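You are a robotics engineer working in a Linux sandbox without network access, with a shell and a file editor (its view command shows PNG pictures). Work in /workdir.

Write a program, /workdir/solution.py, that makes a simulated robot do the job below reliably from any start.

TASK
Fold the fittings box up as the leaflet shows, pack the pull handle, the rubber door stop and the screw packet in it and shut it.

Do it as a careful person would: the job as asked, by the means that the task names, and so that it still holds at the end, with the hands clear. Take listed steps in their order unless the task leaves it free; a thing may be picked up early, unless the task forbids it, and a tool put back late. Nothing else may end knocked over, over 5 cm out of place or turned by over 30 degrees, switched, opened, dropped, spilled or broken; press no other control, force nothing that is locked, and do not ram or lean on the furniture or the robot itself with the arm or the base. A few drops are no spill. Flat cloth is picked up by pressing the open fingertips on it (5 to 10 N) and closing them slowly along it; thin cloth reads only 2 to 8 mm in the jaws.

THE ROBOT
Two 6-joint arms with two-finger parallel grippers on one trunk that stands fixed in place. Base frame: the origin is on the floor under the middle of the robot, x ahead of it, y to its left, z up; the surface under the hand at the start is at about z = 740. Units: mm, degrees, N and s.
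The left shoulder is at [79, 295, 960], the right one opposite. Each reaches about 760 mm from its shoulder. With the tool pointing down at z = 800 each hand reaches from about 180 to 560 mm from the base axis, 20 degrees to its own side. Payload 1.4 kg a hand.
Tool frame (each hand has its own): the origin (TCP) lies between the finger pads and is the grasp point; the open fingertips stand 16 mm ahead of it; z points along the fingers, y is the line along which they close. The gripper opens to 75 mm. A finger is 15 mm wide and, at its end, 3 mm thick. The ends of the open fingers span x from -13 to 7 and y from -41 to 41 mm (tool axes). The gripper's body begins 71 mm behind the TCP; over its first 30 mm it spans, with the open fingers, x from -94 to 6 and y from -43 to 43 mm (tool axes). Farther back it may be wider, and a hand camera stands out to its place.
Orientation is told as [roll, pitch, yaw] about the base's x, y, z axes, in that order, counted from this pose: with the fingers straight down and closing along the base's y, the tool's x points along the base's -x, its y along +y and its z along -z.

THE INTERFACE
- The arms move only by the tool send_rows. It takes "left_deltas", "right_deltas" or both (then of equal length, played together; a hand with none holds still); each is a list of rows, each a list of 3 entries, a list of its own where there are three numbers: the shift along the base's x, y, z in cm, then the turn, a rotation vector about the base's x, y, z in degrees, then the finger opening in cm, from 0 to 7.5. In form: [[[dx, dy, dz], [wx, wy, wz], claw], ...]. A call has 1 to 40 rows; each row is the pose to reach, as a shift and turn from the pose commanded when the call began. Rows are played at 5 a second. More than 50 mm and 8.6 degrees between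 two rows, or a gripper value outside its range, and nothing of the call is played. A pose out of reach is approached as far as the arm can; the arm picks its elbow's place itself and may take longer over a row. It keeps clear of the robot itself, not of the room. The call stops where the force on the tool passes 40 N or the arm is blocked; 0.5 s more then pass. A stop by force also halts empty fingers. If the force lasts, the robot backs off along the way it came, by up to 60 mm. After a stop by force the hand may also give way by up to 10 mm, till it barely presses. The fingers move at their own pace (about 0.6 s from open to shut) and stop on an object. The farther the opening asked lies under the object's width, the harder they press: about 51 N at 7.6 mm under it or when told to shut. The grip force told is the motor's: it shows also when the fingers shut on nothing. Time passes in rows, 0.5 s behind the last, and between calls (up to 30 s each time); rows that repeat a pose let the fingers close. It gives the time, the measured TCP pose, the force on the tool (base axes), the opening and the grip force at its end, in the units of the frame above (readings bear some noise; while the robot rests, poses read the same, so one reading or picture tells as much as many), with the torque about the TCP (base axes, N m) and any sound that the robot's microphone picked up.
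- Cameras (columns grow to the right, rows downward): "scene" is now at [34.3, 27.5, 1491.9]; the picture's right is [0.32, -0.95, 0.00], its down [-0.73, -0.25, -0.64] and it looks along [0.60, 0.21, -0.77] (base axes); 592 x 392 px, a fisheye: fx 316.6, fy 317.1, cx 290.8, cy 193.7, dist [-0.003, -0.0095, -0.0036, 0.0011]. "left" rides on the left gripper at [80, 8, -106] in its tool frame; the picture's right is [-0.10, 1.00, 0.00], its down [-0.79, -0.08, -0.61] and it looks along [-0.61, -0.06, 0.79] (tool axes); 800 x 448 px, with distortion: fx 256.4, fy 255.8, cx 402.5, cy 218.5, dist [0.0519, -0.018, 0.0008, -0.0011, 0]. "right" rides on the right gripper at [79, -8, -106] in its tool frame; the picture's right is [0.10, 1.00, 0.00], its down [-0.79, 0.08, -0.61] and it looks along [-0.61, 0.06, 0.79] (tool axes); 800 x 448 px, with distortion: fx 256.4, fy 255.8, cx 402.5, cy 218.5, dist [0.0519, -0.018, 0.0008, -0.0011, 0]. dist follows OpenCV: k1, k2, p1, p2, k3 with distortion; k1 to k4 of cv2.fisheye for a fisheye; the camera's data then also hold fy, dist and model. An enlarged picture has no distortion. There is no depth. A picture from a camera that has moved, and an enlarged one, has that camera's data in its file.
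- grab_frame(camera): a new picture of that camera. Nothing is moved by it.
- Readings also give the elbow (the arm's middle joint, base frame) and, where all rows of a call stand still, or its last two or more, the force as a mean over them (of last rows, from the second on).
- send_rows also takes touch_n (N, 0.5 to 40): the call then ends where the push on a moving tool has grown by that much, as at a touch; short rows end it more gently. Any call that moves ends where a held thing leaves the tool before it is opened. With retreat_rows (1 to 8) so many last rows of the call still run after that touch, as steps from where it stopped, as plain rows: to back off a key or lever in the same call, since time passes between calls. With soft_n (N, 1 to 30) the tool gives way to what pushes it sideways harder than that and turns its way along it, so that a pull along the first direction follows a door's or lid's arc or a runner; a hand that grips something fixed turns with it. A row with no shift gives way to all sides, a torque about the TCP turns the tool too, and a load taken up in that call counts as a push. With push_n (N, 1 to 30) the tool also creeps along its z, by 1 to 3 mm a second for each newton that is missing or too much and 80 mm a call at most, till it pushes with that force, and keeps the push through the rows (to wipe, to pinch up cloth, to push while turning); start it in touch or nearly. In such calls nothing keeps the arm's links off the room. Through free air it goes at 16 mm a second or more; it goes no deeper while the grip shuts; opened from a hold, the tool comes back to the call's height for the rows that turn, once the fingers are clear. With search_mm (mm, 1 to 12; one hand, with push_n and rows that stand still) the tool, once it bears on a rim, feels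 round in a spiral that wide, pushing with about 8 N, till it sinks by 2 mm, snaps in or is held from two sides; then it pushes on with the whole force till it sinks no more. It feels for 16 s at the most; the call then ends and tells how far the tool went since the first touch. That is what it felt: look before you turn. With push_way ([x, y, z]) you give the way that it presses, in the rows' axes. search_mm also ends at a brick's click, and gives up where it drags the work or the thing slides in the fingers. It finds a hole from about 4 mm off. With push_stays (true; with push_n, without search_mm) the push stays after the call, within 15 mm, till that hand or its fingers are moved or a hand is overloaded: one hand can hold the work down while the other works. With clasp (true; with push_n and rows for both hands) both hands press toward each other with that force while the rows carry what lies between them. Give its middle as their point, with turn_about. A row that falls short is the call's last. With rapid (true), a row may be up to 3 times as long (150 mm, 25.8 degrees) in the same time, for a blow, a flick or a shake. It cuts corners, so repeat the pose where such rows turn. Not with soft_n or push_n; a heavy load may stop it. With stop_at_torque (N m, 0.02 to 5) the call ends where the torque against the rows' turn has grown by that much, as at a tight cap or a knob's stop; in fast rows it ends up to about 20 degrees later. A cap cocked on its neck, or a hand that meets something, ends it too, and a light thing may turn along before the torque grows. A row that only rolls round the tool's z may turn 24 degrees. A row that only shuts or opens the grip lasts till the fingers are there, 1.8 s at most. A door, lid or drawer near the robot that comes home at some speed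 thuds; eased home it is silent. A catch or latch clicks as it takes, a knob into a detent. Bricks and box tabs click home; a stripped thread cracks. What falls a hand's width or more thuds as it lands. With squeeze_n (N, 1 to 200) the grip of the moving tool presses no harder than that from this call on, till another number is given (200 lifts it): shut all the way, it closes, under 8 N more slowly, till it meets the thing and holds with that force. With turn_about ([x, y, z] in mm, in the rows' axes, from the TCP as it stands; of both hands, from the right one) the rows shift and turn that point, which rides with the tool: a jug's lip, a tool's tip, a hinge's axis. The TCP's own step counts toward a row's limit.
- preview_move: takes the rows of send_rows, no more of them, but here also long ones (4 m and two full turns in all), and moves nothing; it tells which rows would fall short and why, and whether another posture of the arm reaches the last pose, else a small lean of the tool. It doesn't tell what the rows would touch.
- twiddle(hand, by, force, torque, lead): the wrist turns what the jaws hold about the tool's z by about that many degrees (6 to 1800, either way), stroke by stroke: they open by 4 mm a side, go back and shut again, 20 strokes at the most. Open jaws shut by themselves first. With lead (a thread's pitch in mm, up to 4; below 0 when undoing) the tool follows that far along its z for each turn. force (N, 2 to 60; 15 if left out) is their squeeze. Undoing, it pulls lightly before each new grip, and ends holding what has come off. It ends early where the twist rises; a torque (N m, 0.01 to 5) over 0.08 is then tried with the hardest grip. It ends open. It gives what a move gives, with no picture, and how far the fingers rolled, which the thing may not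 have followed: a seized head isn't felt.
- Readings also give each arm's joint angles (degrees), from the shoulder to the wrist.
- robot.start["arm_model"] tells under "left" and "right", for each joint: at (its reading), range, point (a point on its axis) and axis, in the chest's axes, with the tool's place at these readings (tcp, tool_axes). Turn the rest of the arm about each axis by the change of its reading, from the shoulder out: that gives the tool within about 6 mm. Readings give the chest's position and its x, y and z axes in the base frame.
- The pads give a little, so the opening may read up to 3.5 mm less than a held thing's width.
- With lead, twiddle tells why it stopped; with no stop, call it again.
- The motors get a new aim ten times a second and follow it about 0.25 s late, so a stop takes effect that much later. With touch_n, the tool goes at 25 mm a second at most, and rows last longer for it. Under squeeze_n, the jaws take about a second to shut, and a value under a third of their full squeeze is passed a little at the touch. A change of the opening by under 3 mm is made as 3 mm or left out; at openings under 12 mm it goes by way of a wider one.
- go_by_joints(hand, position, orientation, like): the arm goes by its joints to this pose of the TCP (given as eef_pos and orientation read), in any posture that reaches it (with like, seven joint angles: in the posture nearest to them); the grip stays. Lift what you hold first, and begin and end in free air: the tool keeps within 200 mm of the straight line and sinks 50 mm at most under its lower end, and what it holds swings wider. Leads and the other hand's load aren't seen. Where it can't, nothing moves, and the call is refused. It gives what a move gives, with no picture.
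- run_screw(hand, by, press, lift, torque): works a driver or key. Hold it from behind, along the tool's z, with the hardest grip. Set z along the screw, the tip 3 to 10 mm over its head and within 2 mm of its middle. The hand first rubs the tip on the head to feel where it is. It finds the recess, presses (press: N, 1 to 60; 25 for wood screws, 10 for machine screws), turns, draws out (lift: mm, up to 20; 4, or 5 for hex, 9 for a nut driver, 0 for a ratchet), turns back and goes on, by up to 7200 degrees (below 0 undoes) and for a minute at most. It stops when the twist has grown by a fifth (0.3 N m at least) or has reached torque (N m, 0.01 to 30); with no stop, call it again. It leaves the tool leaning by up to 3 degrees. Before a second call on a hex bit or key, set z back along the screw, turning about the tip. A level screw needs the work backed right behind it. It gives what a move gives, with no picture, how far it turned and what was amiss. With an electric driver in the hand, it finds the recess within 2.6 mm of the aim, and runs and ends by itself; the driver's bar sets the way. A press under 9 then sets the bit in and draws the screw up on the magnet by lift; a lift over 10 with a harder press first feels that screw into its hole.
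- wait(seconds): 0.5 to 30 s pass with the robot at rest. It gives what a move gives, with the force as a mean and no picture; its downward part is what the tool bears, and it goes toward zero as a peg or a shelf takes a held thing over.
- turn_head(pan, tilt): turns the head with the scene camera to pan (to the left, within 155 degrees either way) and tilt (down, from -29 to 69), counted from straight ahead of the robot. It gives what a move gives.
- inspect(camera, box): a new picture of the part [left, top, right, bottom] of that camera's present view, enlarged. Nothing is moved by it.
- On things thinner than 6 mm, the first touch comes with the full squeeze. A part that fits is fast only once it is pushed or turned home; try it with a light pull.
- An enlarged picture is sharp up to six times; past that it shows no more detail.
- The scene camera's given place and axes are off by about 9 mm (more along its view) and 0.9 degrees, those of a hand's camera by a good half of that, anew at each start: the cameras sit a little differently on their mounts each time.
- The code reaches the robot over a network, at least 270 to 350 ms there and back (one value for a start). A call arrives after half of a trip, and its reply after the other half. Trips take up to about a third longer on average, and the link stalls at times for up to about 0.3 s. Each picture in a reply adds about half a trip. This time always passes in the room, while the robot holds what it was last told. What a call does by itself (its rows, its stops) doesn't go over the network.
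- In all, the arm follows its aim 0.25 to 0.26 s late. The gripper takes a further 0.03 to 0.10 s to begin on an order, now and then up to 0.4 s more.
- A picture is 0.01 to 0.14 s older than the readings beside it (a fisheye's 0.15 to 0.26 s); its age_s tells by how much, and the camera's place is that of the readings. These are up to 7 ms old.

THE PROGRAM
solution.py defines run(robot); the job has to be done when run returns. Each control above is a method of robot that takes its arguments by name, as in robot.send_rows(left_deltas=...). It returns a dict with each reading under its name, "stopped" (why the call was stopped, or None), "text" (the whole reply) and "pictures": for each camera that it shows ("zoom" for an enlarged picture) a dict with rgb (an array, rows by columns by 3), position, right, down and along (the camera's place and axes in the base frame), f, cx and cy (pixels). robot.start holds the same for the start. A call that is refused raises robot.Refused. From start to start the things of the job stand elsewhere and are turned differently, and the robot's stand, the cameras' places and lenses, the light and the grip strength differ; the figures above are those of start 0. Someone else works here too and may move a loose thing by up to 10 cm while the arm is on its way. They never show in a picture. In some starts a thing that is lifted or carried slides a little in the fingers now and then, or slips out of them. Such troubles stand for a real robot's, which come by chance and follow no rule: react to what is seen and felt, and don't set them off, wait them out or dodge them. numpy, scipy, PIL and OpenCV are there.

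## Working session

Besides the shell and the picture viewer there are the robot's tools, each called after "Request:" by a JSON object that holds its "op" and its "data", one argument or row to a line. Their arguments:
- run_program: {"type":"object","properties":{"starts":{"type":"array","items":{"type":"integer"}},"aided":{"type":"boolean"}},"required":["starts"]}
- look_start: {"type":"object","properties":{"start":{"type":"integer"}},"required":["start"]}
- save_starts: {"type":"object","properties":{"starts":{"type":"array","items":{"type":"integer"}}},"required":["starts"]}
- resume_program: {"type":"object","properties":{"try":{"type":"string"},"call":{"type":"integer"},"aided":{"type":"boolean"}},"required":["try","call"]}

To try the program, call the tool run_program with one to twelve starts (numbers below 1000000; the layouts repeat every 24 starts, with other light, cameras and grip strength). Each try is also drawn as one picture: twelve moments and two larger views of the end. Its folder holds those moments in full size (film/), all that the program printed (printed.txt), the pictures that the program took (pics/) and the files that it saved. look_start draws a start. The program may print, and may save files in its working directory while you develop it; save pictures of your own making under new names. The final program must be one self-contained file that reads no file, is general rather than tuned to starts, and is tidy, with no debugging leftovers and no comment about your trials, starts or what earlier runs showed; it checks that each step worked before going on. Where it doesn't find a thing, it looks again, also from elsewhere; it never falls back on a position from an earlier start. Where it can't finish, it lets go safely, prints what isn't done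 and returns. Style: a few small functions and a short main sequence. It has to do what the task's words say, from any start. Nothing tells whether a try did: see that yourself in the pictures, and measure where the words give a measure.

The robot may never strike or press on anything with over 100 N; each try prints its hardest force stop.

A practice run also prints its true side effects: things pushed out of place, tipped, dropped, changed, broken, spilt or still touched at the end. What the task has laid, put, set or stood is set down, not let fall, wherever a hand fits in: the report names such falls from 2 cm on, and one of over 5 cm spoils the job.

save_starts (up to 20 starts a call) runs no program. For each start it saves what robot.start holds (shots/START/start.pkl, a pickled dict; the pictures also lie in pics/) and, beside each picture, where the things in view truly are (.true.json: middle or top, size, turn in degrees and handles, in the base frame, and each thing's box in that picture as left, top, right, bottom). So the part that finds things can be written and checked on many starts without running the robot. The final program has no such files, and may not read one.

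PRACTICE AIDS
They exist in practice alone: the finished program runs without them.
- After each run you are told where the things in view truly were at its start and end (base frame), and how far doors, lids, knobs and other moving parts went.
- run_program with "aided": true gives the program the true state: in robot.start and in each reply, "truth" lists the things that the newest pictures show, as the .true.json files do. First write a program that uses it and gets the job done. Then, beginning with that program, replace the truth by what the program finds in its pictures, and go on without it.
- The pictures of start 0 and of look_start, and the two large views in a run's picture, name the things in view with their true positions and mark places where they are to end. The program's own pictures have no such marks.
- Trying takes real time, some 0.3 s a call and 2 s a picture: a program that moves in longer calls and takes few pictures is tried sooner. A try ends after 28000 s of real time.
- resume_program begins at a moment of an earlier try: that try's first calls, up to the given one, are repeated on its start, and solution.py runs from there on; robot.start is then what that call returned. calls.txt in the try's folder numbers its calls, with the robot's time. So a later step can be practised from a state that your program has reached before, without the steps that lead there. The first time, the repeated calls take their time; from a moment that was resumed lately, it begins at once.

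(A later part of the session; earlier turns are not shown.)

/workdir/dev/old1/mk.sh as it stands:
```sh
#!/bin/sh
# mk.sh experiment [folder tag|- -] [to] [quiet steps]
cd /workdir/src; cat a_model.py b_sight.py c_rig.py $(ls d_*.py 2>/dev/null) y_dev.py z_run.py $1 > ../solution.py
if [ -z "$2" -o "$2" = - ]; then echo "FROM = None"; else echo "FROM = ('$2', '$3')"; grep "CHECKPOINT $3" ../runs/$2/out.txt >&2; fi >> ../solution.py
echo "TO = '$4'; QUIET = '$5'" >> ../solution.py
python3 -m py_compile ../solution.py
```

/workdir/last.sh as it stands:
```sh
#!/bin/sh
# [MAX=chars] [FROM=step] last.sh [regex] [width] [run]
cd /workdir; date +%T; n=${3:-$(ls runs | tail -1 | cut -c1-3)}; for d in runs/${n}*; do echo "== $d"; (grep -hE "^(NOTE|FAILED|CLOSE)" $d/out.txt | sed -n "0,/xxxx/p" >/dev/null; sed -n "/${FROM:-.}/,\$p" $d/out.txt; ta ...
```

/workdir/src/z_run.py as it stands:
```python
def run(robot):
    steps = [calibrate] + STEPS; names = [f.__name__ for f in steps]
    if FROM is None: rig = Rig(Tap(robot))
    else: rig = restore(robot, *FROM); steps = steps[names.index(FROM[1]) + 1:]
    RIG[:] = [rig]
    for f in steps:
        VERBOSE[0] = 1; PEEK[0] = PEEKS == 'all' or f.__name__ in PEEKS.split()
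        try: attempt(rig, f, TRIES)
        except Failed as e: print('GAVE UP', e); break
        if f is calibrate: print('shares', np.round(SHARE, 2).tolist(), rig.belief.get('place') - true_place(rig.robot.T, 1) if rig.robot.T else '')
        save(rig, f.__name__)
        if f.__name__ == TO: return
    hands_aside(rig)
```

Request:
{"op": "run_program", "data": {
  "starts": [1,3,5,18],
  "aided": true
}}

```text
start 1: the program ran to its end; ended at 589 s after 240 calls; force stops 1, the hardest at 40 N; side effects: none; picture: runs/055_start1/film.png
truly, at the start (base frame, mm): fittings box middle [489.0, -105.0, 741.0], turned 2.0 degrees; pull handle middle [587.0, 306.0, 750.0], turned -35.0 degrees; fittings box inside top [489.0, -104.0, 743.0], turned 2.0 degrees; rubber door stop middle [446.0, 262.0, 750.0], turned -62.0 degrees; screw packet middle [679.0, -95.0, 750.0], turned 38.0 degrees; hanger screw middle [470.0, 478.0, 762.0], turned 0.0 degrees; hanger screw middle [470.0, 453.0, 762.0], turned 0.0 degrees; hanger screw middle [470.0, 503.0, 762.0], turned 0.0 degrees; hanger screw middle [470.0, 528.0, 762.0], turned 0.0 degrees; screw block middle [470.0, 490.0, 750.0], turned -90.0 degrees; hub cap middle [400.0, 660.0, 745.0], turned 0.0 degrees; electric cross screwdriver middle [584.0, 470.0, 899.0], turned -90.0 degrees; way bar (green end pushed in: it drives in; red: o middle [579.0, 470.0, 848.0], slid to 5.0 (shut -5.0, open 5.0); fittings box inner wall middle [495.0, -262.0, 741.0], turned to -0.0 degrees (shut 90.0, open 0.0); fittings box left front ear middle [367.0, -212.0, 741.0], turned to -0.0 degrees (shut 90.0, open 0.0); electric cross screwdriver shaft middle [585.0, 470.0, 795.0], turned to -0.0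 degrees (shut 0.0, open 360.0)
truly, at the end (base frame, mm): fittings box middle [401.0, -82.0, 742.0], turned 0.0 degrees; pull handle middle [587.0, 306.0, 750.0], turned -35.0 degrees; fittings box inside top [401.0, -80.0, 743.0], turned 0.0 degrees; rubber door stop middle [398.0, 302.0, 750.0], turned -33.0 degrees; screw packet middle [405.0, -356.0, 750.0], turned -2.0 degrees; screw block middle [470.0, 490.0, 750.0], turned -90.0 degrees; electric cross screwdriver middle [584.0, 470.0, 899.0], turned -90.0 degrees; fittings box inner wall middle [402.0, -201.0, 783.0], turned to 63.6 degrees (shut 90.0, open 0.0); fittings box left front ear middle [314.0, -162.0, 776.0], turned to 77.0 degrees (shut 90.0, open 0.0); fittings box wall top middle [402.0, -208.0, 758.0], turned to 31.9 degrees (shut 90.0, open 0.0); fittings box lid flap middle [400.0, 207.0, 742.0], turned to 0.0 degrees (shut 90.0, open 0.0); tool block middle [585.0, 470.0, 775.0], turned -90.0 degrees; fittings box front wall middle [402.0, -182.0, 748.0], turned to 16.2 degrees (shut 90.0, open 0.0); fittings box left lid wing middle [285.0, 118.0, 742.0], turned to 0.0 degrees (shut 90.0, open 0.0); nylon wheel middle [400.0, 805.0, 745.0], turned -90.0 degrees
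truly, parts that move: way bar (green end pushed in: it drives in; red: o slides from -5 (shut) to 5 (open) mm: 5 at the start, 5 to 5 on the way, 5 at the end; fittings box inner wall turns from 90 (shut) to 0 (open) degrees: -0 at the start, -0 to 122 on the way, 63.6 at the end; fittings box left front ear turns from 90 (shut) to 0 (open) degrees: -0 at the start, -16.7 to 140 on the way, 77 at the end; electric cross screwdriver shaft turns from 0 (shut) to 360 (open) degrees: -0 at the start, -0 to -0 on the way, -0 at the end; fittings box left side turns from 90 (shut) to 0 (open) degrees: 0 at the start, 0 to 142.4 on the way, 62.2 at the end; fittings box left lid wing turns from 90 (shut) to 0 (open) degrees: 0 at the start, 0 to 0 on the way, 0 at the end; fittings box wall top turns from 90 (shut) to 0 (open) degrees: -0 at the start, -0 to 70.8 on the way, 31.9 at the end; fittings box lid flap turns from 90 (shut) to 0 (open) degrees: 0 at the start, 0 to 0 on the way, 0 at the end

start 3: the program ran to its end; ended at 604 s after 245 calls; force stops 0; side effects: none; picture: runs/055_start3/film.png
truly, at the start (base frame, mm): fittings box middle [422.0, -105.0, 741.0], turned -169.0 degrees; pull handle middle [515.0, 173.0, 750.0], turned -90.0 degrees; fittings box inside top [422.0, -107.0, 743.0], turned -169.0 degrees; rubber door stop middle [348.0, 220.0, 750.0], turned -158.0 degrees; screw packet middle [745.0, -393.0, 750.0], turned 98.0 degrees; hanger screw middle [470.0, 503.0, 762.0], turned 0.0 degrees; hanger screw middle [470.0, 478.0, 762.0], turned 0.0 degrees; hanger screw middle [470.0, 528.0, 762.0], turned 0.0 degrees; hanger screw middle [470.0, 453.0, 762.0], turned 0.0 degrees; screw block middle [470.0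, 490.0, 750.0], turned -90.0 degrees; hub cap middle [400.0, 605.0, 745.0], turned 0.0 degrees; electric cross screwdriver middle [584.0, 470.0, 899.0], turned -90.0 degrees; way bar (green end pushed in: it drives in; red: o middle [579.0, 470.0, 848.0], slid to 5.0 (shut -5.0, open 5.0); hub cap middle [400.0, 660.0, 745.0], turned 0.0 degrees; fittings box right side middle [298.0, -130.0, 741.0], turned to 0.0 degrees (shut 90.0, open 0.0); fittings box right back ear middle [318.0, -228.0, 741.0], turned to 0.0 degrees (shut 90.0, open 0.0)
truly, at the end (base frame, mm): fittings box middle [391.0, 81.0, 742.0], turned -177.0 degrees; pull handle middle [513.0, 310.0, 750.0], turned -39.0 degrees; fittings box inside top [391.0, 79.0, 743.0], turned -177.0 degrees; rubber door stop middle [369.0, 346.0, 750.0], turned -65.0 degrees; screw packet middle [530.0, -440.0, 750.0], turned 91.0 degrees; hanger screw middle [470.0, 478.0, 762.0], turned 0.0 degrees; hanger screw middle [470.0, 453.0, 762.0], turned 0.0 degrees; hanger screw middle [470.0, 503.0, 762.0], turned 0.0 degrees; hanger screw middle [470.0, 528.0, 762.0], turned 0.0 degrees; screw block middle [470.0, 490.0, 750.0], turned -90.0 degrees; electric cross screwdriver middle [584.0, 470.0, 899.0], turned -90.0 degrees; way bar (green end pushed in: it drives in; red: o middle [579.0, 470.0, 848.0], slid to 5.0 (shut -5.0, open 5.0); fittings box inner wall middle [385.0, 199.0, 796.0], turned to 14.9 degrees (shut 90.0, open 0.0); fittings box wall top middle [385.0, 201.0, 769.0], turned to 52.1 degrees (shut 90.0, open 0.0); fittings box right front ear middle [305.0, 157.0, 774.0], turned to 75.6 degrees (shut 90.0, open 0.0); electric cross screwdriver shaft middle [585.0, 470.0, 795.0], turned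 to -0.0 degrees (shut 0.0, open 360.0)
truly, parts that move: way bar (green end pushed in: it drives in; red: o slides from -5 (shut) to 5 (open) mm: 5 at the start, 5 to 5 on the way, 5 at the end; fittings box right side turns from 90 (shut) to 0 (open) degrees: 0 at the start, 0 to 141.3 on the way, 72.1 at the end; fittings box right back ear turns from 90 (shut) to 0 (open) degrees: 0 at the start, -13.5 to 163.8 on the way, 89.6 at the end; fittings box right lid wing turns from 90 (shut) to 0 (open) degrees: 0 at the start, 0 to 0.1 on the way, 0.1 at the end; fittings box lid flap turns from 90 (shut) to 0 (open) degrees: 0 at the start, 0 to 0.2 on the way, 0.2 at the end; fittings box lid turns from 90 (shut) to 0 (open) degrees: 0 at the start, 0 to 0 on the way, -0 at the end; fittings box back wall turns from 90 (shut) to 0 (open) degrees: -0 at the start, -0 to -0 on the way, 0 at the end; fittings box right front ear turns from 90 (shut) to 0 (open) degrees: -0 at the start, -13.5 to 138.5 on the way, 75.6 at the end

start 5: the program ran to its end; ended at 516 s after 206 calls; force stops 0; side effects: none; picture: runs/055_start5/film.png
truly, at the start (base frame, mm): fittings box middle [455.0, -45.0, 741.0], turned -22.0 degrees; pull handle middle [651.0, 240.0, 750.0], turned 128.0 degrees; fittings box inside top [456.0, -44.0, 743.0], turned -22.0 degrees; rubber door stop middle [505.0, 334.0, 750.0], turned 179.0 degrees; screw packet middle [641.0, -370.0, 750.0], turned 121.0 degrees; fittings box left front ear middle [300.0, -92.0, 741.0], turned to -0.0 degrees (shut 90.0, open 0.0); fittings box left back ear middle [377.0, 96.0, 741.0], turned to 0.0 degrees (shut 90.0, open 0.0); fittings box front wall middle [417.0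, -139.0, 741.0], turned to -0.0 degrees (shut 90.0, open 0.0); fittings box wall top middle [406.0, -165.0, 741.0], turned to -0.0 degrees (shut 90.0, open 0.0); fittings box left side middle [338.0, 3.0, 741.0], turned to 0.0 degrees (shut 90.0, open 0.0); fittings box inner wall middle [396.0, -190.0, 741.0], turned to -0.0 degrees (shut 90.0, open 0.0); fittings box left lid wing middle [424.0, 184.0, 741.0], turned to 0.0 degrees (shut 90.0, open 0.0); fittings box back wall middle [494.0, 48.0, 741.0], turned to -0.0 degrees (shut 90.0, open 0.0); fittings box lid middle [530.0, 137.0, 741.0], turned to 0.0 degrees (shut 90.0, open 0.0); fittings box right front ear middle [533.0, -188.0, 741.0], turned to -0.0 degrees (shut 90.0, open 0.0); fittings box right side middle [572.0, -93.0, 741.0], turned to 0.0 degrees (shut 90.0, open 0.0)
truly, at the end (base frame, mm): fittings box middle [388.0, -82.0, 742.0], turned -3.0 degrees; pull handle middle [384.0, 294.0, 750.0], turned 179.0 degrees; fittings box inside top [388.0, -81.0, 743.0], turned -3.0 degrees; rubber door stop middle [505.0, 334.0, 750.0], turned 179.0 degrees; screw packet middle [408.0, -351.0, 750.0], turned 179.0 degrees; screw block middle [470.0, 490.0, 750.0], turned -90.0 degrees; electric cross screwdriver middle [584.0, 470.0, 899.0], turned -90.0 degrees; way bar (green end pushed in: it drives in; red: o middle [579.0, 470.0, 848.0], slid to 5.0 (shut -5.0, open 5.0); fittings box inner wall middle [383.0, -180.0, 809.0], turned to 13.4 degrees (shut 90.0, open 0.0); fittings box wall top middle [382.0, -189.0, 783.0], turned to 46.1 degrees (shut 90.0, open 0.0); fittings box left front ear middle [304.0, -158.0, 772.0], turned to 76.4 degrees (shut 90.0, open 0.0); electric cross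 screwdriver shaft middle [585.0, 470.0, 795.0], turned to -0.0 degrees (shut 0.0, open 360.0); fittings box lid flap middle [402.0, 206.0, 742.0], turned to 0.0 degrees (shut 90.0, open 0.0); tool block middle [585.0, 470.0, 775.0], turned -90.0 degrees; fittings box front wall middle [383.0, -174.0, 761.0], turned to 51.4 degrees (shut 90.0, open 0.0); fittings box left lid wing middle [282.0, 123.0, 742.0], turned to 0.1 degrees (shut 90.0, open 0.0)
truly, parts that move: fittings box left front ear turns from 90 (shut) to 0 (open) degrees: -0 at the start, -13.5 to 136.6 on the way, 76.4 at the end; fittings box left back ear turns from 90 (shut) to 0 (open) degrees: 0 at the start, -13.5 to 166 on the way, 90.9 at the end; fittings box front wall turns from 90 (shut) to 0 (open) degrees: -0 at the start, -0.1 to 93 on the way, 51.4 at the end; fittings box wall top turns from 90 (shut) to 0 (open) degrees: -0 at the start, -0 to 80.1 on the way, 46.1 at the end; fittings box left side turns from 90 (shut) to 0 (open) degrees: 0 at the start, 0 to 141.2 on the way, 75.7 at the end; fittings box inner wall turns from 90 (shut) to 0 (open) degrees: -0 at the start, -0 to 34.9 on the way, 13.4 at the end; fittings box left lid wing turns from 90 (shut) to 0 (open) degrees: 0 at the start, 0 to 0.1 on the way, 0.1 at the end; fittings box back wall turns from 90 (shut) to 0 (open) degrees: -0 at the start, -0 to -0 on the way, 0 at the end

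start 18: the program ran to its end; ended at 642 s after 258 calls; force stops 3, the hardest at 46 N; side effects: hg tools was pushed out of place; picture: runs/055_start18/film.png
truly, at the start (base frame, mm): fittings box middle [418.0, 125.0, 741.0], turned 176.0 degrees; pull handle middle [531.0, 391.0, 750.0], turned -100.0 degrees; fittings box inside top [417.0, 123.0, 743.0], turned 176.0 degrees; rubber door stop middle [724.0, 457.0, 750.0], turned -167.0 degrees; screw packet middle [626.0, -102.0, 750.0], turned 10.0 degrees; fittings box right lid wing middle [288.0, -67.0, 741.0], turned to 0.0 degrees (shut 90.0, open 0.0); fittings box right back ear middle [285.0, 33.0, 741.0], turned to 0.0 degrees (shut 90.0, open 0.0); fittings box lid middle [404.0, -72.0, 741.0], turned to 0.0 degrees (shut 90.0, open 0.0); fittings box back wall middle [410.0, 24.0, 741.0], turned to -0.0 degrees (shut 90.0, open 0.0); fittings box right side middle [292.0, 133.0, 741.0], turned to 0.0 degrees (shut 90.0, open 0.0); fittings box lid flap middle [397.0, -163.0, 741.0], turned to 0.0 degrees (shut 90.0, open 0.0); hanger screw middle [420.0, 553.0, 762.0], turned 0.0 degrees; hanger screw middle [420.0, 578.0, 762.0], turned 0.0 degrees; hanger screw middle [420.0, 603.0, 762.0], turned 0.0 degrees; screw block middle [420.0, 590.0, 750.0], turned -90.0 degrees; hanger screw middle [420.0, 628.0, 762.0], turned 0.0 degrees
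truly, at the end (base frame, mm): fittings box middle [415.0, 84.0, 742.0], turned 178.0 degrees; pull handle middle [531.0, 391.0, 750.0], turned -100.0 degrees; fittings box inside top [415.0, 82.0, 743.0], turned 178.0 degrees; rubber door stop middle [390.0, 349.0, 750.0], turned -152.0 degrees; screw packet middle [410.0, -300.0, 750.0], turned -1.0 degrees; screw block middle [420.0, 590.0, 750.0], turned -90.0 degrees; electric cross screwdriver middle [600.0, 568.0, 899.0], turned -62.0 degrees; fittings box inner wall middle [420.0, 204.0, 782.0], turned to 69.9 degrees (shut 90.0, open 0.0); fittings box right front ear middle [337.0, 167.0, 773.0], turned to 75.9 degrees (shut 90.0, open 0.0); fittings box wall top middle [420.0, 210.0, 758.0], turned to 24.5 degrees (shut 90.0, open 0.0); fittings box lid flap middle [406.0, -205.0, 742.0], turned to 0.0 degrees (shut 90.0, open 0.0); fittings box front wall middle [419.0, 184.0, 748.0], turned to 16.3 degrees (shut 90.0, open 0.0); tool block middle [602.0, 571.0, 775.0], turned -62.0 degrees; fittings box right lid wing middle [293.0, -112.0, 742.0], turned to 0.0 degrees (shut 90.0, open 0.0)
truly, parts that move: fittings box right lid wing turns from 90 (shut) to 0 (open) degrees: 0 at the start, 0 to 0 on the way, 0 at the end; fittings box right back ear turns from 90 (shut) to 0 (open) degrees: 0 at the start, -12.8 to 164.2 on the way, 90.1 at the end; fittings box lid turns from 90 (shut) to 0 (open) degrees: 0 at the start, -0.1 to 0 on the way, -0 at the end; fittings box back wall turns from 90 (shut) to 0 (open) degrees: -0 at the start, -0 to 0.6 on the way, 0 at the end; fittings box right side turns from 90 (shut) to 0 (open) degrees: 0 at the start, 0 to 140.9 on the way, 73.5 at the end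; fittings box lid flap turns from 90 (shut) to 0 (open) degrees: 0 at the start, 0 to 0 on the way, 0 at the end; way bar (green end pushed in: it drives in; red: o slides from -5 (shut) to 5 (open) mm: 5 at the start, 5 to 5 on the way, 5 at the end; fittings box right front ear turns from 90 (shut) to 0 (open) degrees: -0 at the start, -12.8 to 138.9 on the way, 75.9 at the end
```

```bash
cd /workdir && grep -h -e NOTE runs/055*/out.txt | cut -c1-120; FROM="POINT fold_sides" ./last.sh
```

```text
NOTE 180 ["right hand out of reach, approached as far as the arm can: row 1 (row 1: the arm can't take that pose from th
NOTE 207 ['the right forearm leant on something, up to 15 N']
NOTE 208 ['the right forearm leant on something, up to 15 N', 'stopped in row 4 (left hand): the force on the tool passe
NOTE 209 ['the left forearm leant on something, up to 10 N']
NOTE 210 ['the right forearm leant on something, up to 11 N']
NOTE 211 ['the right forearm leant on something, up to 11 N']
NOTE 213 ['the right forearm leant on something, up to 10 N']
NOTE 32 ['stopped in row 7 (left hand): the arm was blocked (hand on something outside); the commanded pose is now the m
NOTE 33 ['stopped in row 10 (left hand): the arm was blocked (hand on something outside); the commanded pose is now the 
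NOTE 44 ['stopped in row 7 (left hand): the arm was blocked (hand on something outside); the commanded pose is now the m
NOTE 45 ['stopped in row 10 (left hand): the force on the tool passed its limit at 40 N (the readings are from after the
NOTE 65 ['stopped in row 7 (left hand): the force on the tool passed its limit at 40 N (the readings are from after the 
NOTE 71 ['stopped in row 2 (left hand): the force on the tool passed its limit at 46 N (the readings are from after the 
NOTE 230 ['the left forearm leant on something, up to 16 N']
NOTE 231 ['the left forearm leant on something, up to 16 N']
NOTE 35 ['stopped in row 18 (left hand): the held thing left the tool; the commanded pose is now the measured one']
16:21:08
== runs/055_start1
@ fold_sides 101 t256;104 nfe-4 | saw ;105 | saw nbe-6;108 ns74 nbe117 ;113 ns87 nbe165 ;116 ns74 nbe91 | saw ns72 nbe90;117 | saw fbe0;120 fs75 fbe114 ;125 fs89 fbe165 ;128 fs76 fbe90 | saw fs76 fbe88;@ fold_back_ears 129 t328;133 | saw nfe-6;136 nfe114 ;141 ns81 nfe140 ;144 ns73 nfe77 | saw ns70 nfe80;145 | saw ffe-4;148 ffe113 ;153 fs88 ffe138 ;156 fs72 | saw fs72 ffe76;@ fold_front_ears 157 t399;169 front86 top10 inner28 ffe88 nfe88 y-88 ;172 front42 top1 inner15 ffe75 nfe77 | saw front36(42) top21(1) inner9(15);176 ;178 front48 top71 inner20 ;NOTE 180 ["right hand out of reach, approached as far as the arm can: row 1 (row 1: the arm can't take that pose from this posture; short by 0.0 mm and 3.0 degrees)"];183 front42 top38 inner12 | saw front48(42) top28(38) inner12;186 front92 top58 inner31 fs84 ffe115 ns84 nfe114 ;189 top62 inner38 fs88 ns88 ;200 front51 top36 inner70 fs79 ns79 nfe79 x399 | saw front48(51) top77(36) inner33(70) fit 0.67;FAILED 200 the front wall's tabs are not in their slots ;203 ffe79 | saw ;CLIP 207 right [36.4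 53.7 66.8 89. 35. 46.6];CLOSE 207 19;NOTE 207 ['the right forearm leant on something, up to 15 N'];CLIP 208 right [38.8 65.9 53.2 97.3 36.7 48.8];CLOSE 208 19;NOTE 208 ['the right forearm leant on something, up to 15 N', 'stopped in row 4 (left hand): the force on the tool passed its limit at 40 N (the readings are from after the stop); the commanded pose i;CLOSE 209 -22;NOTE 209 ['the left forearm leant on something, up to 10 N'];CLOSE 210 13;NOTE 210 ['the right forearm leant on something, up to 11 N'];NOTE 211 ['the right forearm leant on something, up to 11 N'];212 x401 y-80 ;NOTE 213 ['the right forearm leant on something, up to 10 N'];214 front30 top38 inner77 fs81 ffe70 nfe77 ;218 front51 top36 inner64 fs77 | saw front48(51) top70(36) inner30(64);221 front92 fs88 ffe130 ns87 nfe128 ;224 top39 inner61 ;FAILED 240 the box did not stay where it was pinned ;LOOKFAIL the box did not stay where it was pinned;GAVE UP the box did not stay where it was pinned;
== runs/055_start18
@ fold_sides 125 t314;128 nfe-0 | saw ;129 | saw nbe-2;132 ns72 nbe115 ;137 ns86 nbe164 ;140 ns72 nbe90 | saw ns70 nbe90;141 | saw fbe2;144 fs75 fbe113 ;149 fs88 fbe163 ;152 fs75 fbe89 | saw fs76 fbe88;@ fold_back_ears 153 t385;157 | saw nfe-2;160 nfe112 ;165 ns83 nfe139 ;168 ns70 nfe76 | saw ns68 nfe78;169 | saw ffe-2;172 ffe115 ;177 fs88 ffe140 ;180 fs72 | saw fs72 ffe78;@ fold_front_ears 181 t456;193 front86 top9 inner26 ffe88 nfe88 ;196 front42 top1 inner14 ffe78 nfe76 | saw front44 top7(1) inner3(14);200 front44 ;202 top81 ;206 front41 top43 inner10 | saw front44 top35(43) inner15(10);209 front90 top69 inner26 fs87 ffe114 ns87 nfe120 ;212 top71 inner30 fs90 ns92 y92 ;223 front52 top25 inner71 fs78 ns76 nfe76 x411 y90 | saw front48(52) top70(25) inner30(71);FAILED 223 the front wall's tabs are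 not in their slots ;226 ffe78 | saw ;CLIP 230 left [-38.6 59. 59. 89.6 -36.8 -45.5];CLOSE 230 13;NOTE 230 ['the left forearm leant on something, up to 16 N'];CLIP 231 left [-39.3 60.6 54.5 92.5 -37.8 -45. ];CLOSE 231 25;NOTE 231 ['the left forearm leant on something, up to 16 N'];233 front38 top35 inner67 x415 y82 ;235 front32 inner72 ;239 front40 top15 inner56 | saw front44(40) top42(15) inner18(56);242 front38 top24 inner68 ;245 front18 top41 inner78 ;256 top24 inner70 fs76 ns74 y84 | saw front16 top63(24) inner27(70);FAILED 256 the front wall's tabs are not in their slots ;GAVE UP the front wall's tabs are not in their slots;
== runs/055_start3
@ fold_sides 110 t278;113 nfe-1 | saw ;114 | saw nbe-4;117 ns72 nbe114 ;122 ns89 nbe164 ;125 ns72 nbe90 | saw ns68(72) nbe88;126 | saw fbe2;129 fs72 fbe112 ;134 fs85 fbe164 ;137 fs73 fbe90 | saw fs74 fbe88;@ fold_back_ears 138 t349;142 | saw nfe-4;145 nfe117 ;150 ns81 nfe138 ;153 ns70 nfe76 | saw ns68 nfe78;154 | saw ffe-2 fit 0.68;157 ffe115 ;162 fs85 ffe139 ;165 fs70 | saw fs70 ffe76;@ fold_front_ears 166 t419;178 front87 top8 inner25 ffe89 nfe88 ;181 front44 top1 inner15 ffe76 nfe76 | saw front40(44) top14(1) inner6(15);185 front46 y82 ;187 front48 top79 inner13 ;191 front44 top42 inner10 | saw front48(44) top35(42) inner15(10);194 front93 top59 inner25 fs82 ffe124 ns82 nfe122 ;197 front92 top66 inner28 fs87 ns87 ;FAILED 212 the box did not stay where it was pinned ;LOOKFAIL the box did not stay where it was pinned;213 top52 inner15 nfe76 | saw ;216 front52 fs75 ns76 | saw fit 0.66;220 top50 inner10 ffe76 ;222 front44 top86 ;226 top45 x391 | saw front44 top42 inner18(10) fit 0.59;229 front35 top58 inner15 fs72 ns72 ;232 front20 top78 ;243 front29 top52 | saw front28 top49(52) inner21(15) fit 0.60;FAILED 243 the front wall's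 tabs are not in their slots ;GAVE UP the front wall's tabs are not in their slots;
== runs/055_start5
@ fold_sides 101 t262;104 nfe-1 | saw ;105 | saw nbe-2;108 ns72 nbe116 ;113 ns87 nbe166 ;116 ns73 nbe91 | saw ns70 nbe88;117 | saw fbe2(-4) fit 0.69;120 fs75 fbe115 ;125 fs84 fbe164 ;128 fs75 fbe91 | saw fs80(75) fbe90;@ fold_back_ears 129 t333;132 | saw fit 0.68;133 | saw nfe-10 fit 0.67;136 nfe114 ;141 ns82 nfe136 ;144 ns71 nfe74 | saw ns68 nfe78(74);145 | saw ffe-4;148 ffe115 ;153 fs86 ffe140 ;156 fs73 ffe77 | saw fs74 ffe78;@ fold_front_ears 157 t403;169 front88 top9 inner27 ffe90 nfe91 ;172 front44 top1 inner15 ffe77 nfe74 | saw front40(44) top14(1) inner6(15) fit 0.64;176 front47 top9 inner6 ;178 top71 inner19 ;182 front43 top37 inner11 | saw front44 top35 inner15(11) fit 0.64;185 front93 top55 inner30 fs82 ffe116 ns82 nfe122 ;188 front91 top63 fs86 ffe115 ns86 ;CLIP 201 right [ -1.4 -7.9 104.1 86.6 -0.6 0.7];FAILED 203 the box is not to be seen in the shape it should have ;LOOKFAIL the box is not to be seen in the shape it should have;FAILED 206 the box is not to be seen in the shape it should have ;LOOKFAIL the box is not to be seen in the shape it should have;GAVE UP the box is not to be seen in the shape it should have;
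```

```bash
cd /workdir; ls; wc -l src/*; cat mk.sh; cat src/a_model.py
```

```text
__pycache__
coll.py
dev
dry.py
ed.py
fr.py
last.sh
lay.py
m.png
m0.png
m1.png
mk.sh
mont.py
mv.py
off.py
pics
runs
seg.sh
shots
solution.py
src
start0
summ.py
t1.py
t2.py
t3.py
t4.py
t5.py
t6.py
t7.py
t8.py
t9.py
v.py
  207 src/a_model.py
  338 src/b_sight.py
  203 src/c_rig.py
  147 src/d_look.py
  187 src/e_things.py
  286 src/f_fold.py
   56 src/g_shut.py
   36 src/x_main.py
  120 src/y_dev.py
   13 src/z_run.py
 1593 total
#!/bin/sh
# [PEEK="steps"|all] [ADOPT=1] [TRIES=n] [EXP=file] mk.sh [folder tag|- -] [to]
cd /workdir/src; cat [a-z]_*.py $EXP > ../solution.py
if [ -z "$1" -o "$1" = - ]; then echo "FROM = None"; else echo "FROM = ('$1', '$2')"; grep "CHECKPOINT $2" ../runs/$1/out.txt >&2; fi >> ../solution.py
echo "TO = '$3'; PEEKS = '$PEEK'; ADOPT = ${ADOPT:-0}; TRIES = ${TRIES:-3}" >> ../solution.py
python3 -m py_compile ../solution.py
import re
from collections import namedtuple
from itertools import product

import cv2
import numpy as np
from scipy.ndimage import map_coordinates
from scipy.spatial.transform import Rotation

TABLE = 740.0
X, Y, Z = np.eye(3)


class Failed(Exception):
    """A step could not be done."""


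def turn(vector):
    """Rotation matrix of a rotation vector in degrees."""
    return cv2.Rodrigues(np.radians(np.asarray(vector, float)))[0]


def turn_of(matrix):
    return Rotation.from_matrix(matrix).as_rotvec(degrees=True)


def unit(vectors):
    return vectors / (np.linalg.norm(vectors, axis=-1, keepdims=True) + 1e-9)


# ---------------------------------------------------------------- the arms

SIDE = {"left": 1, "right": -1}
DOWN = np.diag([-1.0, 1.0, -1.0])
TIP = np.array([3.0, 0.0, 16.0])
LINKS = np.array([[21, 0, 0], [0, 0, 264], [-60, 0, 245], [0.9, 0, 73.6], [0, 0, 0], [44, 0, 166.6]])
AXES = np.array([Z, Y, Y, Y, X, Z])
MASS = np.array([0, 1.47, 0.98, 0.47, 0.2, 0.8])
STIFFNESS = np.array([80, 80, 80, 10, 10, 10.0])
FRICTION = np.array([0.45, 0.48, 0.45, 1.17, 1.1, 1.0])


def shoulder(hand):
    return np.array([60, 300 * SIDE[hand], 960.0])


def chain(hand, q):
    """The joints' places (the TCP last), their axes, and the tool's axes."""
    frame, points, axes = np.eye(3), [shoulder(hand)], []
    for angle, axis, link in zip(q, AXES, LINKS):
        frame = frame @ turn(axis * angle)
        axes.append(frame @ axis)
        points.append(points[-1] + frame @ link)
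    return np.array(points), np.array(axes), frame


def tool_pose(hand, q):
    points, _, frame = chain(hand, q)
    return points[-1], frame


def joint_angles(hand, tcp, frame):
    wrist = tcp - frame @ LINKS[5] - shoulder(hand)
    swing = np.degrees(np.arctan2(wrist[1], wrist[0]))
    back = turn(-swing * Z)
    pitch, yaw, roll = Rotation.from_matrix(back @ frame).as_euler("YXZ", degrees=True)
    pitch %= 360
    x, _, z = back @ wrist - LINKS[0] - turn(pitch * Y) @ LINKS[3]
    upper, fore, span = LINKS[1, 2], np.linalg.norm(LINKS[2]), np.hypot(x, z)
    bend = np.arccos(np.clip((span**2 - upper**2 - fore**2) / (2 * upper * fore), -1, 1))
    lift = np.degrees(np.arctan2(x, z) - np.arctan2(fore * np.sin(bend), upper + fore * np.cos(bend)))
    elbow = np.degrees(bend + np.arctan2(-LINKS[2, 0], LINKS[2, 2]))
    return np.array([swing, lift, elbow, pitch - lift - elbow, yaw, roll])


def levers(hand, q, point):
    """Metres that a point on the tool goes per radian of each joint."""
    points, axes, _ = chain(hand, q)
    return np.cross(axes, point - points[:-1]) / 1000


def weight_torques(hand, q):
    points, axes, _ = chain(hand, q)
    middles = (points[:-1] + points[1:]) / 2
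    moments = [MASS[i:] @ (middles[i:] - points[i]) for i in range(6)]
    return (np.cross(moments, -0.00981 * Z) * axes).sum(1)


def read_joints(reply, hand):
    frame = Rotation.from_euler("xyz", reply[hand + "_orientation"], degrees=True).as_matrix() @ DOWN
    return joint_angles(hand, np.array(reply[hand + "_eef_pos"]), frame)


# ---------------------------------------------------------------- the blank
# Box axes: u across the blank, away from the robot; v along it, toward the lid; z up from the table.

CARD = 3.0


def whole(*half):
    return list(half) + [(-u, v) for u, v in half[::-1]]


# name: (parent, a point on its crease, the way from the crease into the panel, outline)
PANELS = {
    "base": (None, None, None, whole((101.5, -76.5), (101.5, 76.5))),
    "front": ("base", (0, -76.5), -Y, whole((103, -125.7), (103, -76.5))),
    "top": ("front", (0, -125.7), -Y, whole((99, -132.6), (99, -125.7))),
    "inner": ("top", (0, -132.6), -Y,
              whole((38, -178), (39, -181), (71, -181), (72, -178), (96.5, -178), (99, -132.6))),
    "back": ("base", (0, 76.5), Y, whole((103, 76.5), (103, 125.6))),
    "lid": ("back", (0, 125.6), Y, whole((97.5, 125.6), (97.5, 268.5))),
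    "flap": ("lid", (0, 268.5), Y, whole((92, 268.5), (81, 310))),
}
for _name, _s in (("far", 1), ("near", -1)):
    for _part, _parent, (_u, _v), _way, _outline in (
        (" side", "base", (101.5, 0), _s * X, [(101.5, -73.3), (150.5, -73.3), (150.5, 73.3), (101.5, 73.3)]),
        (" front ear", _name + " side", (126, -73.3), -Y,
         [(104, -73.3), (104, -131), (138, -131), (147.5, -113), (147.5, -73.3)]),
        (" back ear", _name + " side", (126, 73.3), Y,
         [(104, 73.3), (149, 73.3), (149, 111), (139, 131), (104, 131)]),
        (" wing", "lid", (96.9, 212), _s * X,
         [(96.9, 133), (105, 134), (117, 143), (129, 159), (138, 178), (138, 247.5), (96.9, 262.5)]),
    ):
        PANELS[_name + _part] = (_parent, (_s * _u, _v), _way, [(_s * u, v) for u, v in _outline[::_s]])
CREASES = list(PANELS)[1:]


def fold(angles):
    """For each panel, the turn and shift that take it from the flat blank to the folded box."""
    placed = {"base": (np.eye(3), np.zeros(3))}
    for name in CREASES:
        parent, crease, way, _ = PANELS[name]
        frame, shift = placed[parent]
        pivot = np.array([*crease, CARD / 2])
        bent = frame @ turn(np.cross(way, Z) * angles.get(name, 0))
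        placed[name] = (bent, shift + (frame - bent) @ pivot)
    return placed


def on_panels(placed, flat, numbers):
    frames, shifts = (np.array(a)[numbers] for a in zip(*placed.values()))
    return np.einsum("nij,nj->ni", frames, flat) + shifts


def hangs_on(name, names):
    return name is not None and (name in names or hangs_on(PANELS[name][0], names))


def rim_points(spacing=6):
    """Points along the panels' outlines: the panel's number, the point, the way out, and if it is off the crease."""
    rim = []
    for number, (_, _, way, outline) in enumerate(PANELS.values()):
        corners = np.c_[outline, np.full(len(outline), CARD / 2)]
        for a, b in zip(corners, np.roll(corners, -1, 0)):
            count, out = int(np.linalg.norm(b - a) / spacing), unit(np.cross(b - a, Z))
            rim += [(number, a + (b - a) * (k + 0.5) / count, out, way is None or out @ way > -0.99) for k in range(count)]
    return [np.array(column) for column in zip(*rim)]


RIM_PANEL, RIM_POINT, RIM_OUT, RIM_FREE = rim_points()


def rim_of(names):
    return np.array([hangs_on(name, names) for name in PANELS])[RIM_PANEL]


def within(outline, points):
    a = np.array(outline, float)[:, None] - points[:, :2]
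    b = np.roll(a, -1, 0)
    crossed = (a[..., 1] > 0) != (b[..., 1] > 0)
    ahead = (a[..., 0] * b[..., 1] > a[..., 1] * b[..., 0]) == (b[..., 1] > 0)
    return (crossed & ahead).sum(0) % 2 == 1


def panel_seen(placed, eye, points, before=-np.inf):
    """The number of the panel that the eye sees toward each point, at least so far before it, or -1."""
    nearest, seen = 1 - before / np.linalg.norm(points - eye, axis=1), np.full(len(points), -1)
    for number, (name, (frame, shift)) in enumerate(placed.items()):
        start, rays = (eye - shift) @ frame, (points - eye) @ frame
        depth = (CARD / 2 - start[2]) / (rays[:, 2] + 1e-9)
        hit = (depth > 0) & (depth < nearest) & within(PANELS[name][3], start + rays * depth[:, None])
        nearest[hit], seen[hit] = depth[hit], number
    return seen


# ---------------------------------------------------------------- the things

def block(length, width, *heights):
    return np.array(list(product((-length / 2, length / 2), (-width / 2, width / 2), heights)))


def rings(*sizes):
    return np.array([turn(angle * Z) @ (radius, 0, height) for radius, height in sizes for angle in range(0, 360, 30)])


# size: length and width; parts: solids that show more (1) or less (-1) of its colour than what is round them;
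# grips: the width in the jaws for each heading of the hand; place: where it goes in the box
Thing = namedtuple("Thing", "size parts grips place")
THINGS = {
    "pull handle": Thing((112, 16), [(block(112, 16, 21), 1)], {0: 16}, (0, 40)),
    "rubber door stop": Thing((38, 38), [(rings((19, 0), (19, 13), (13, 20)), 1), (rings((5.5, 21)), -1)],
                              dict.fromkeys(range(0, 180, 15), 38), (-48, -15)),
    "screw packet": Thing((60, 40), [(block(60, 40, 0, 20), 1)], {0: 40, 90: 60}, (18, -15)),
}
```

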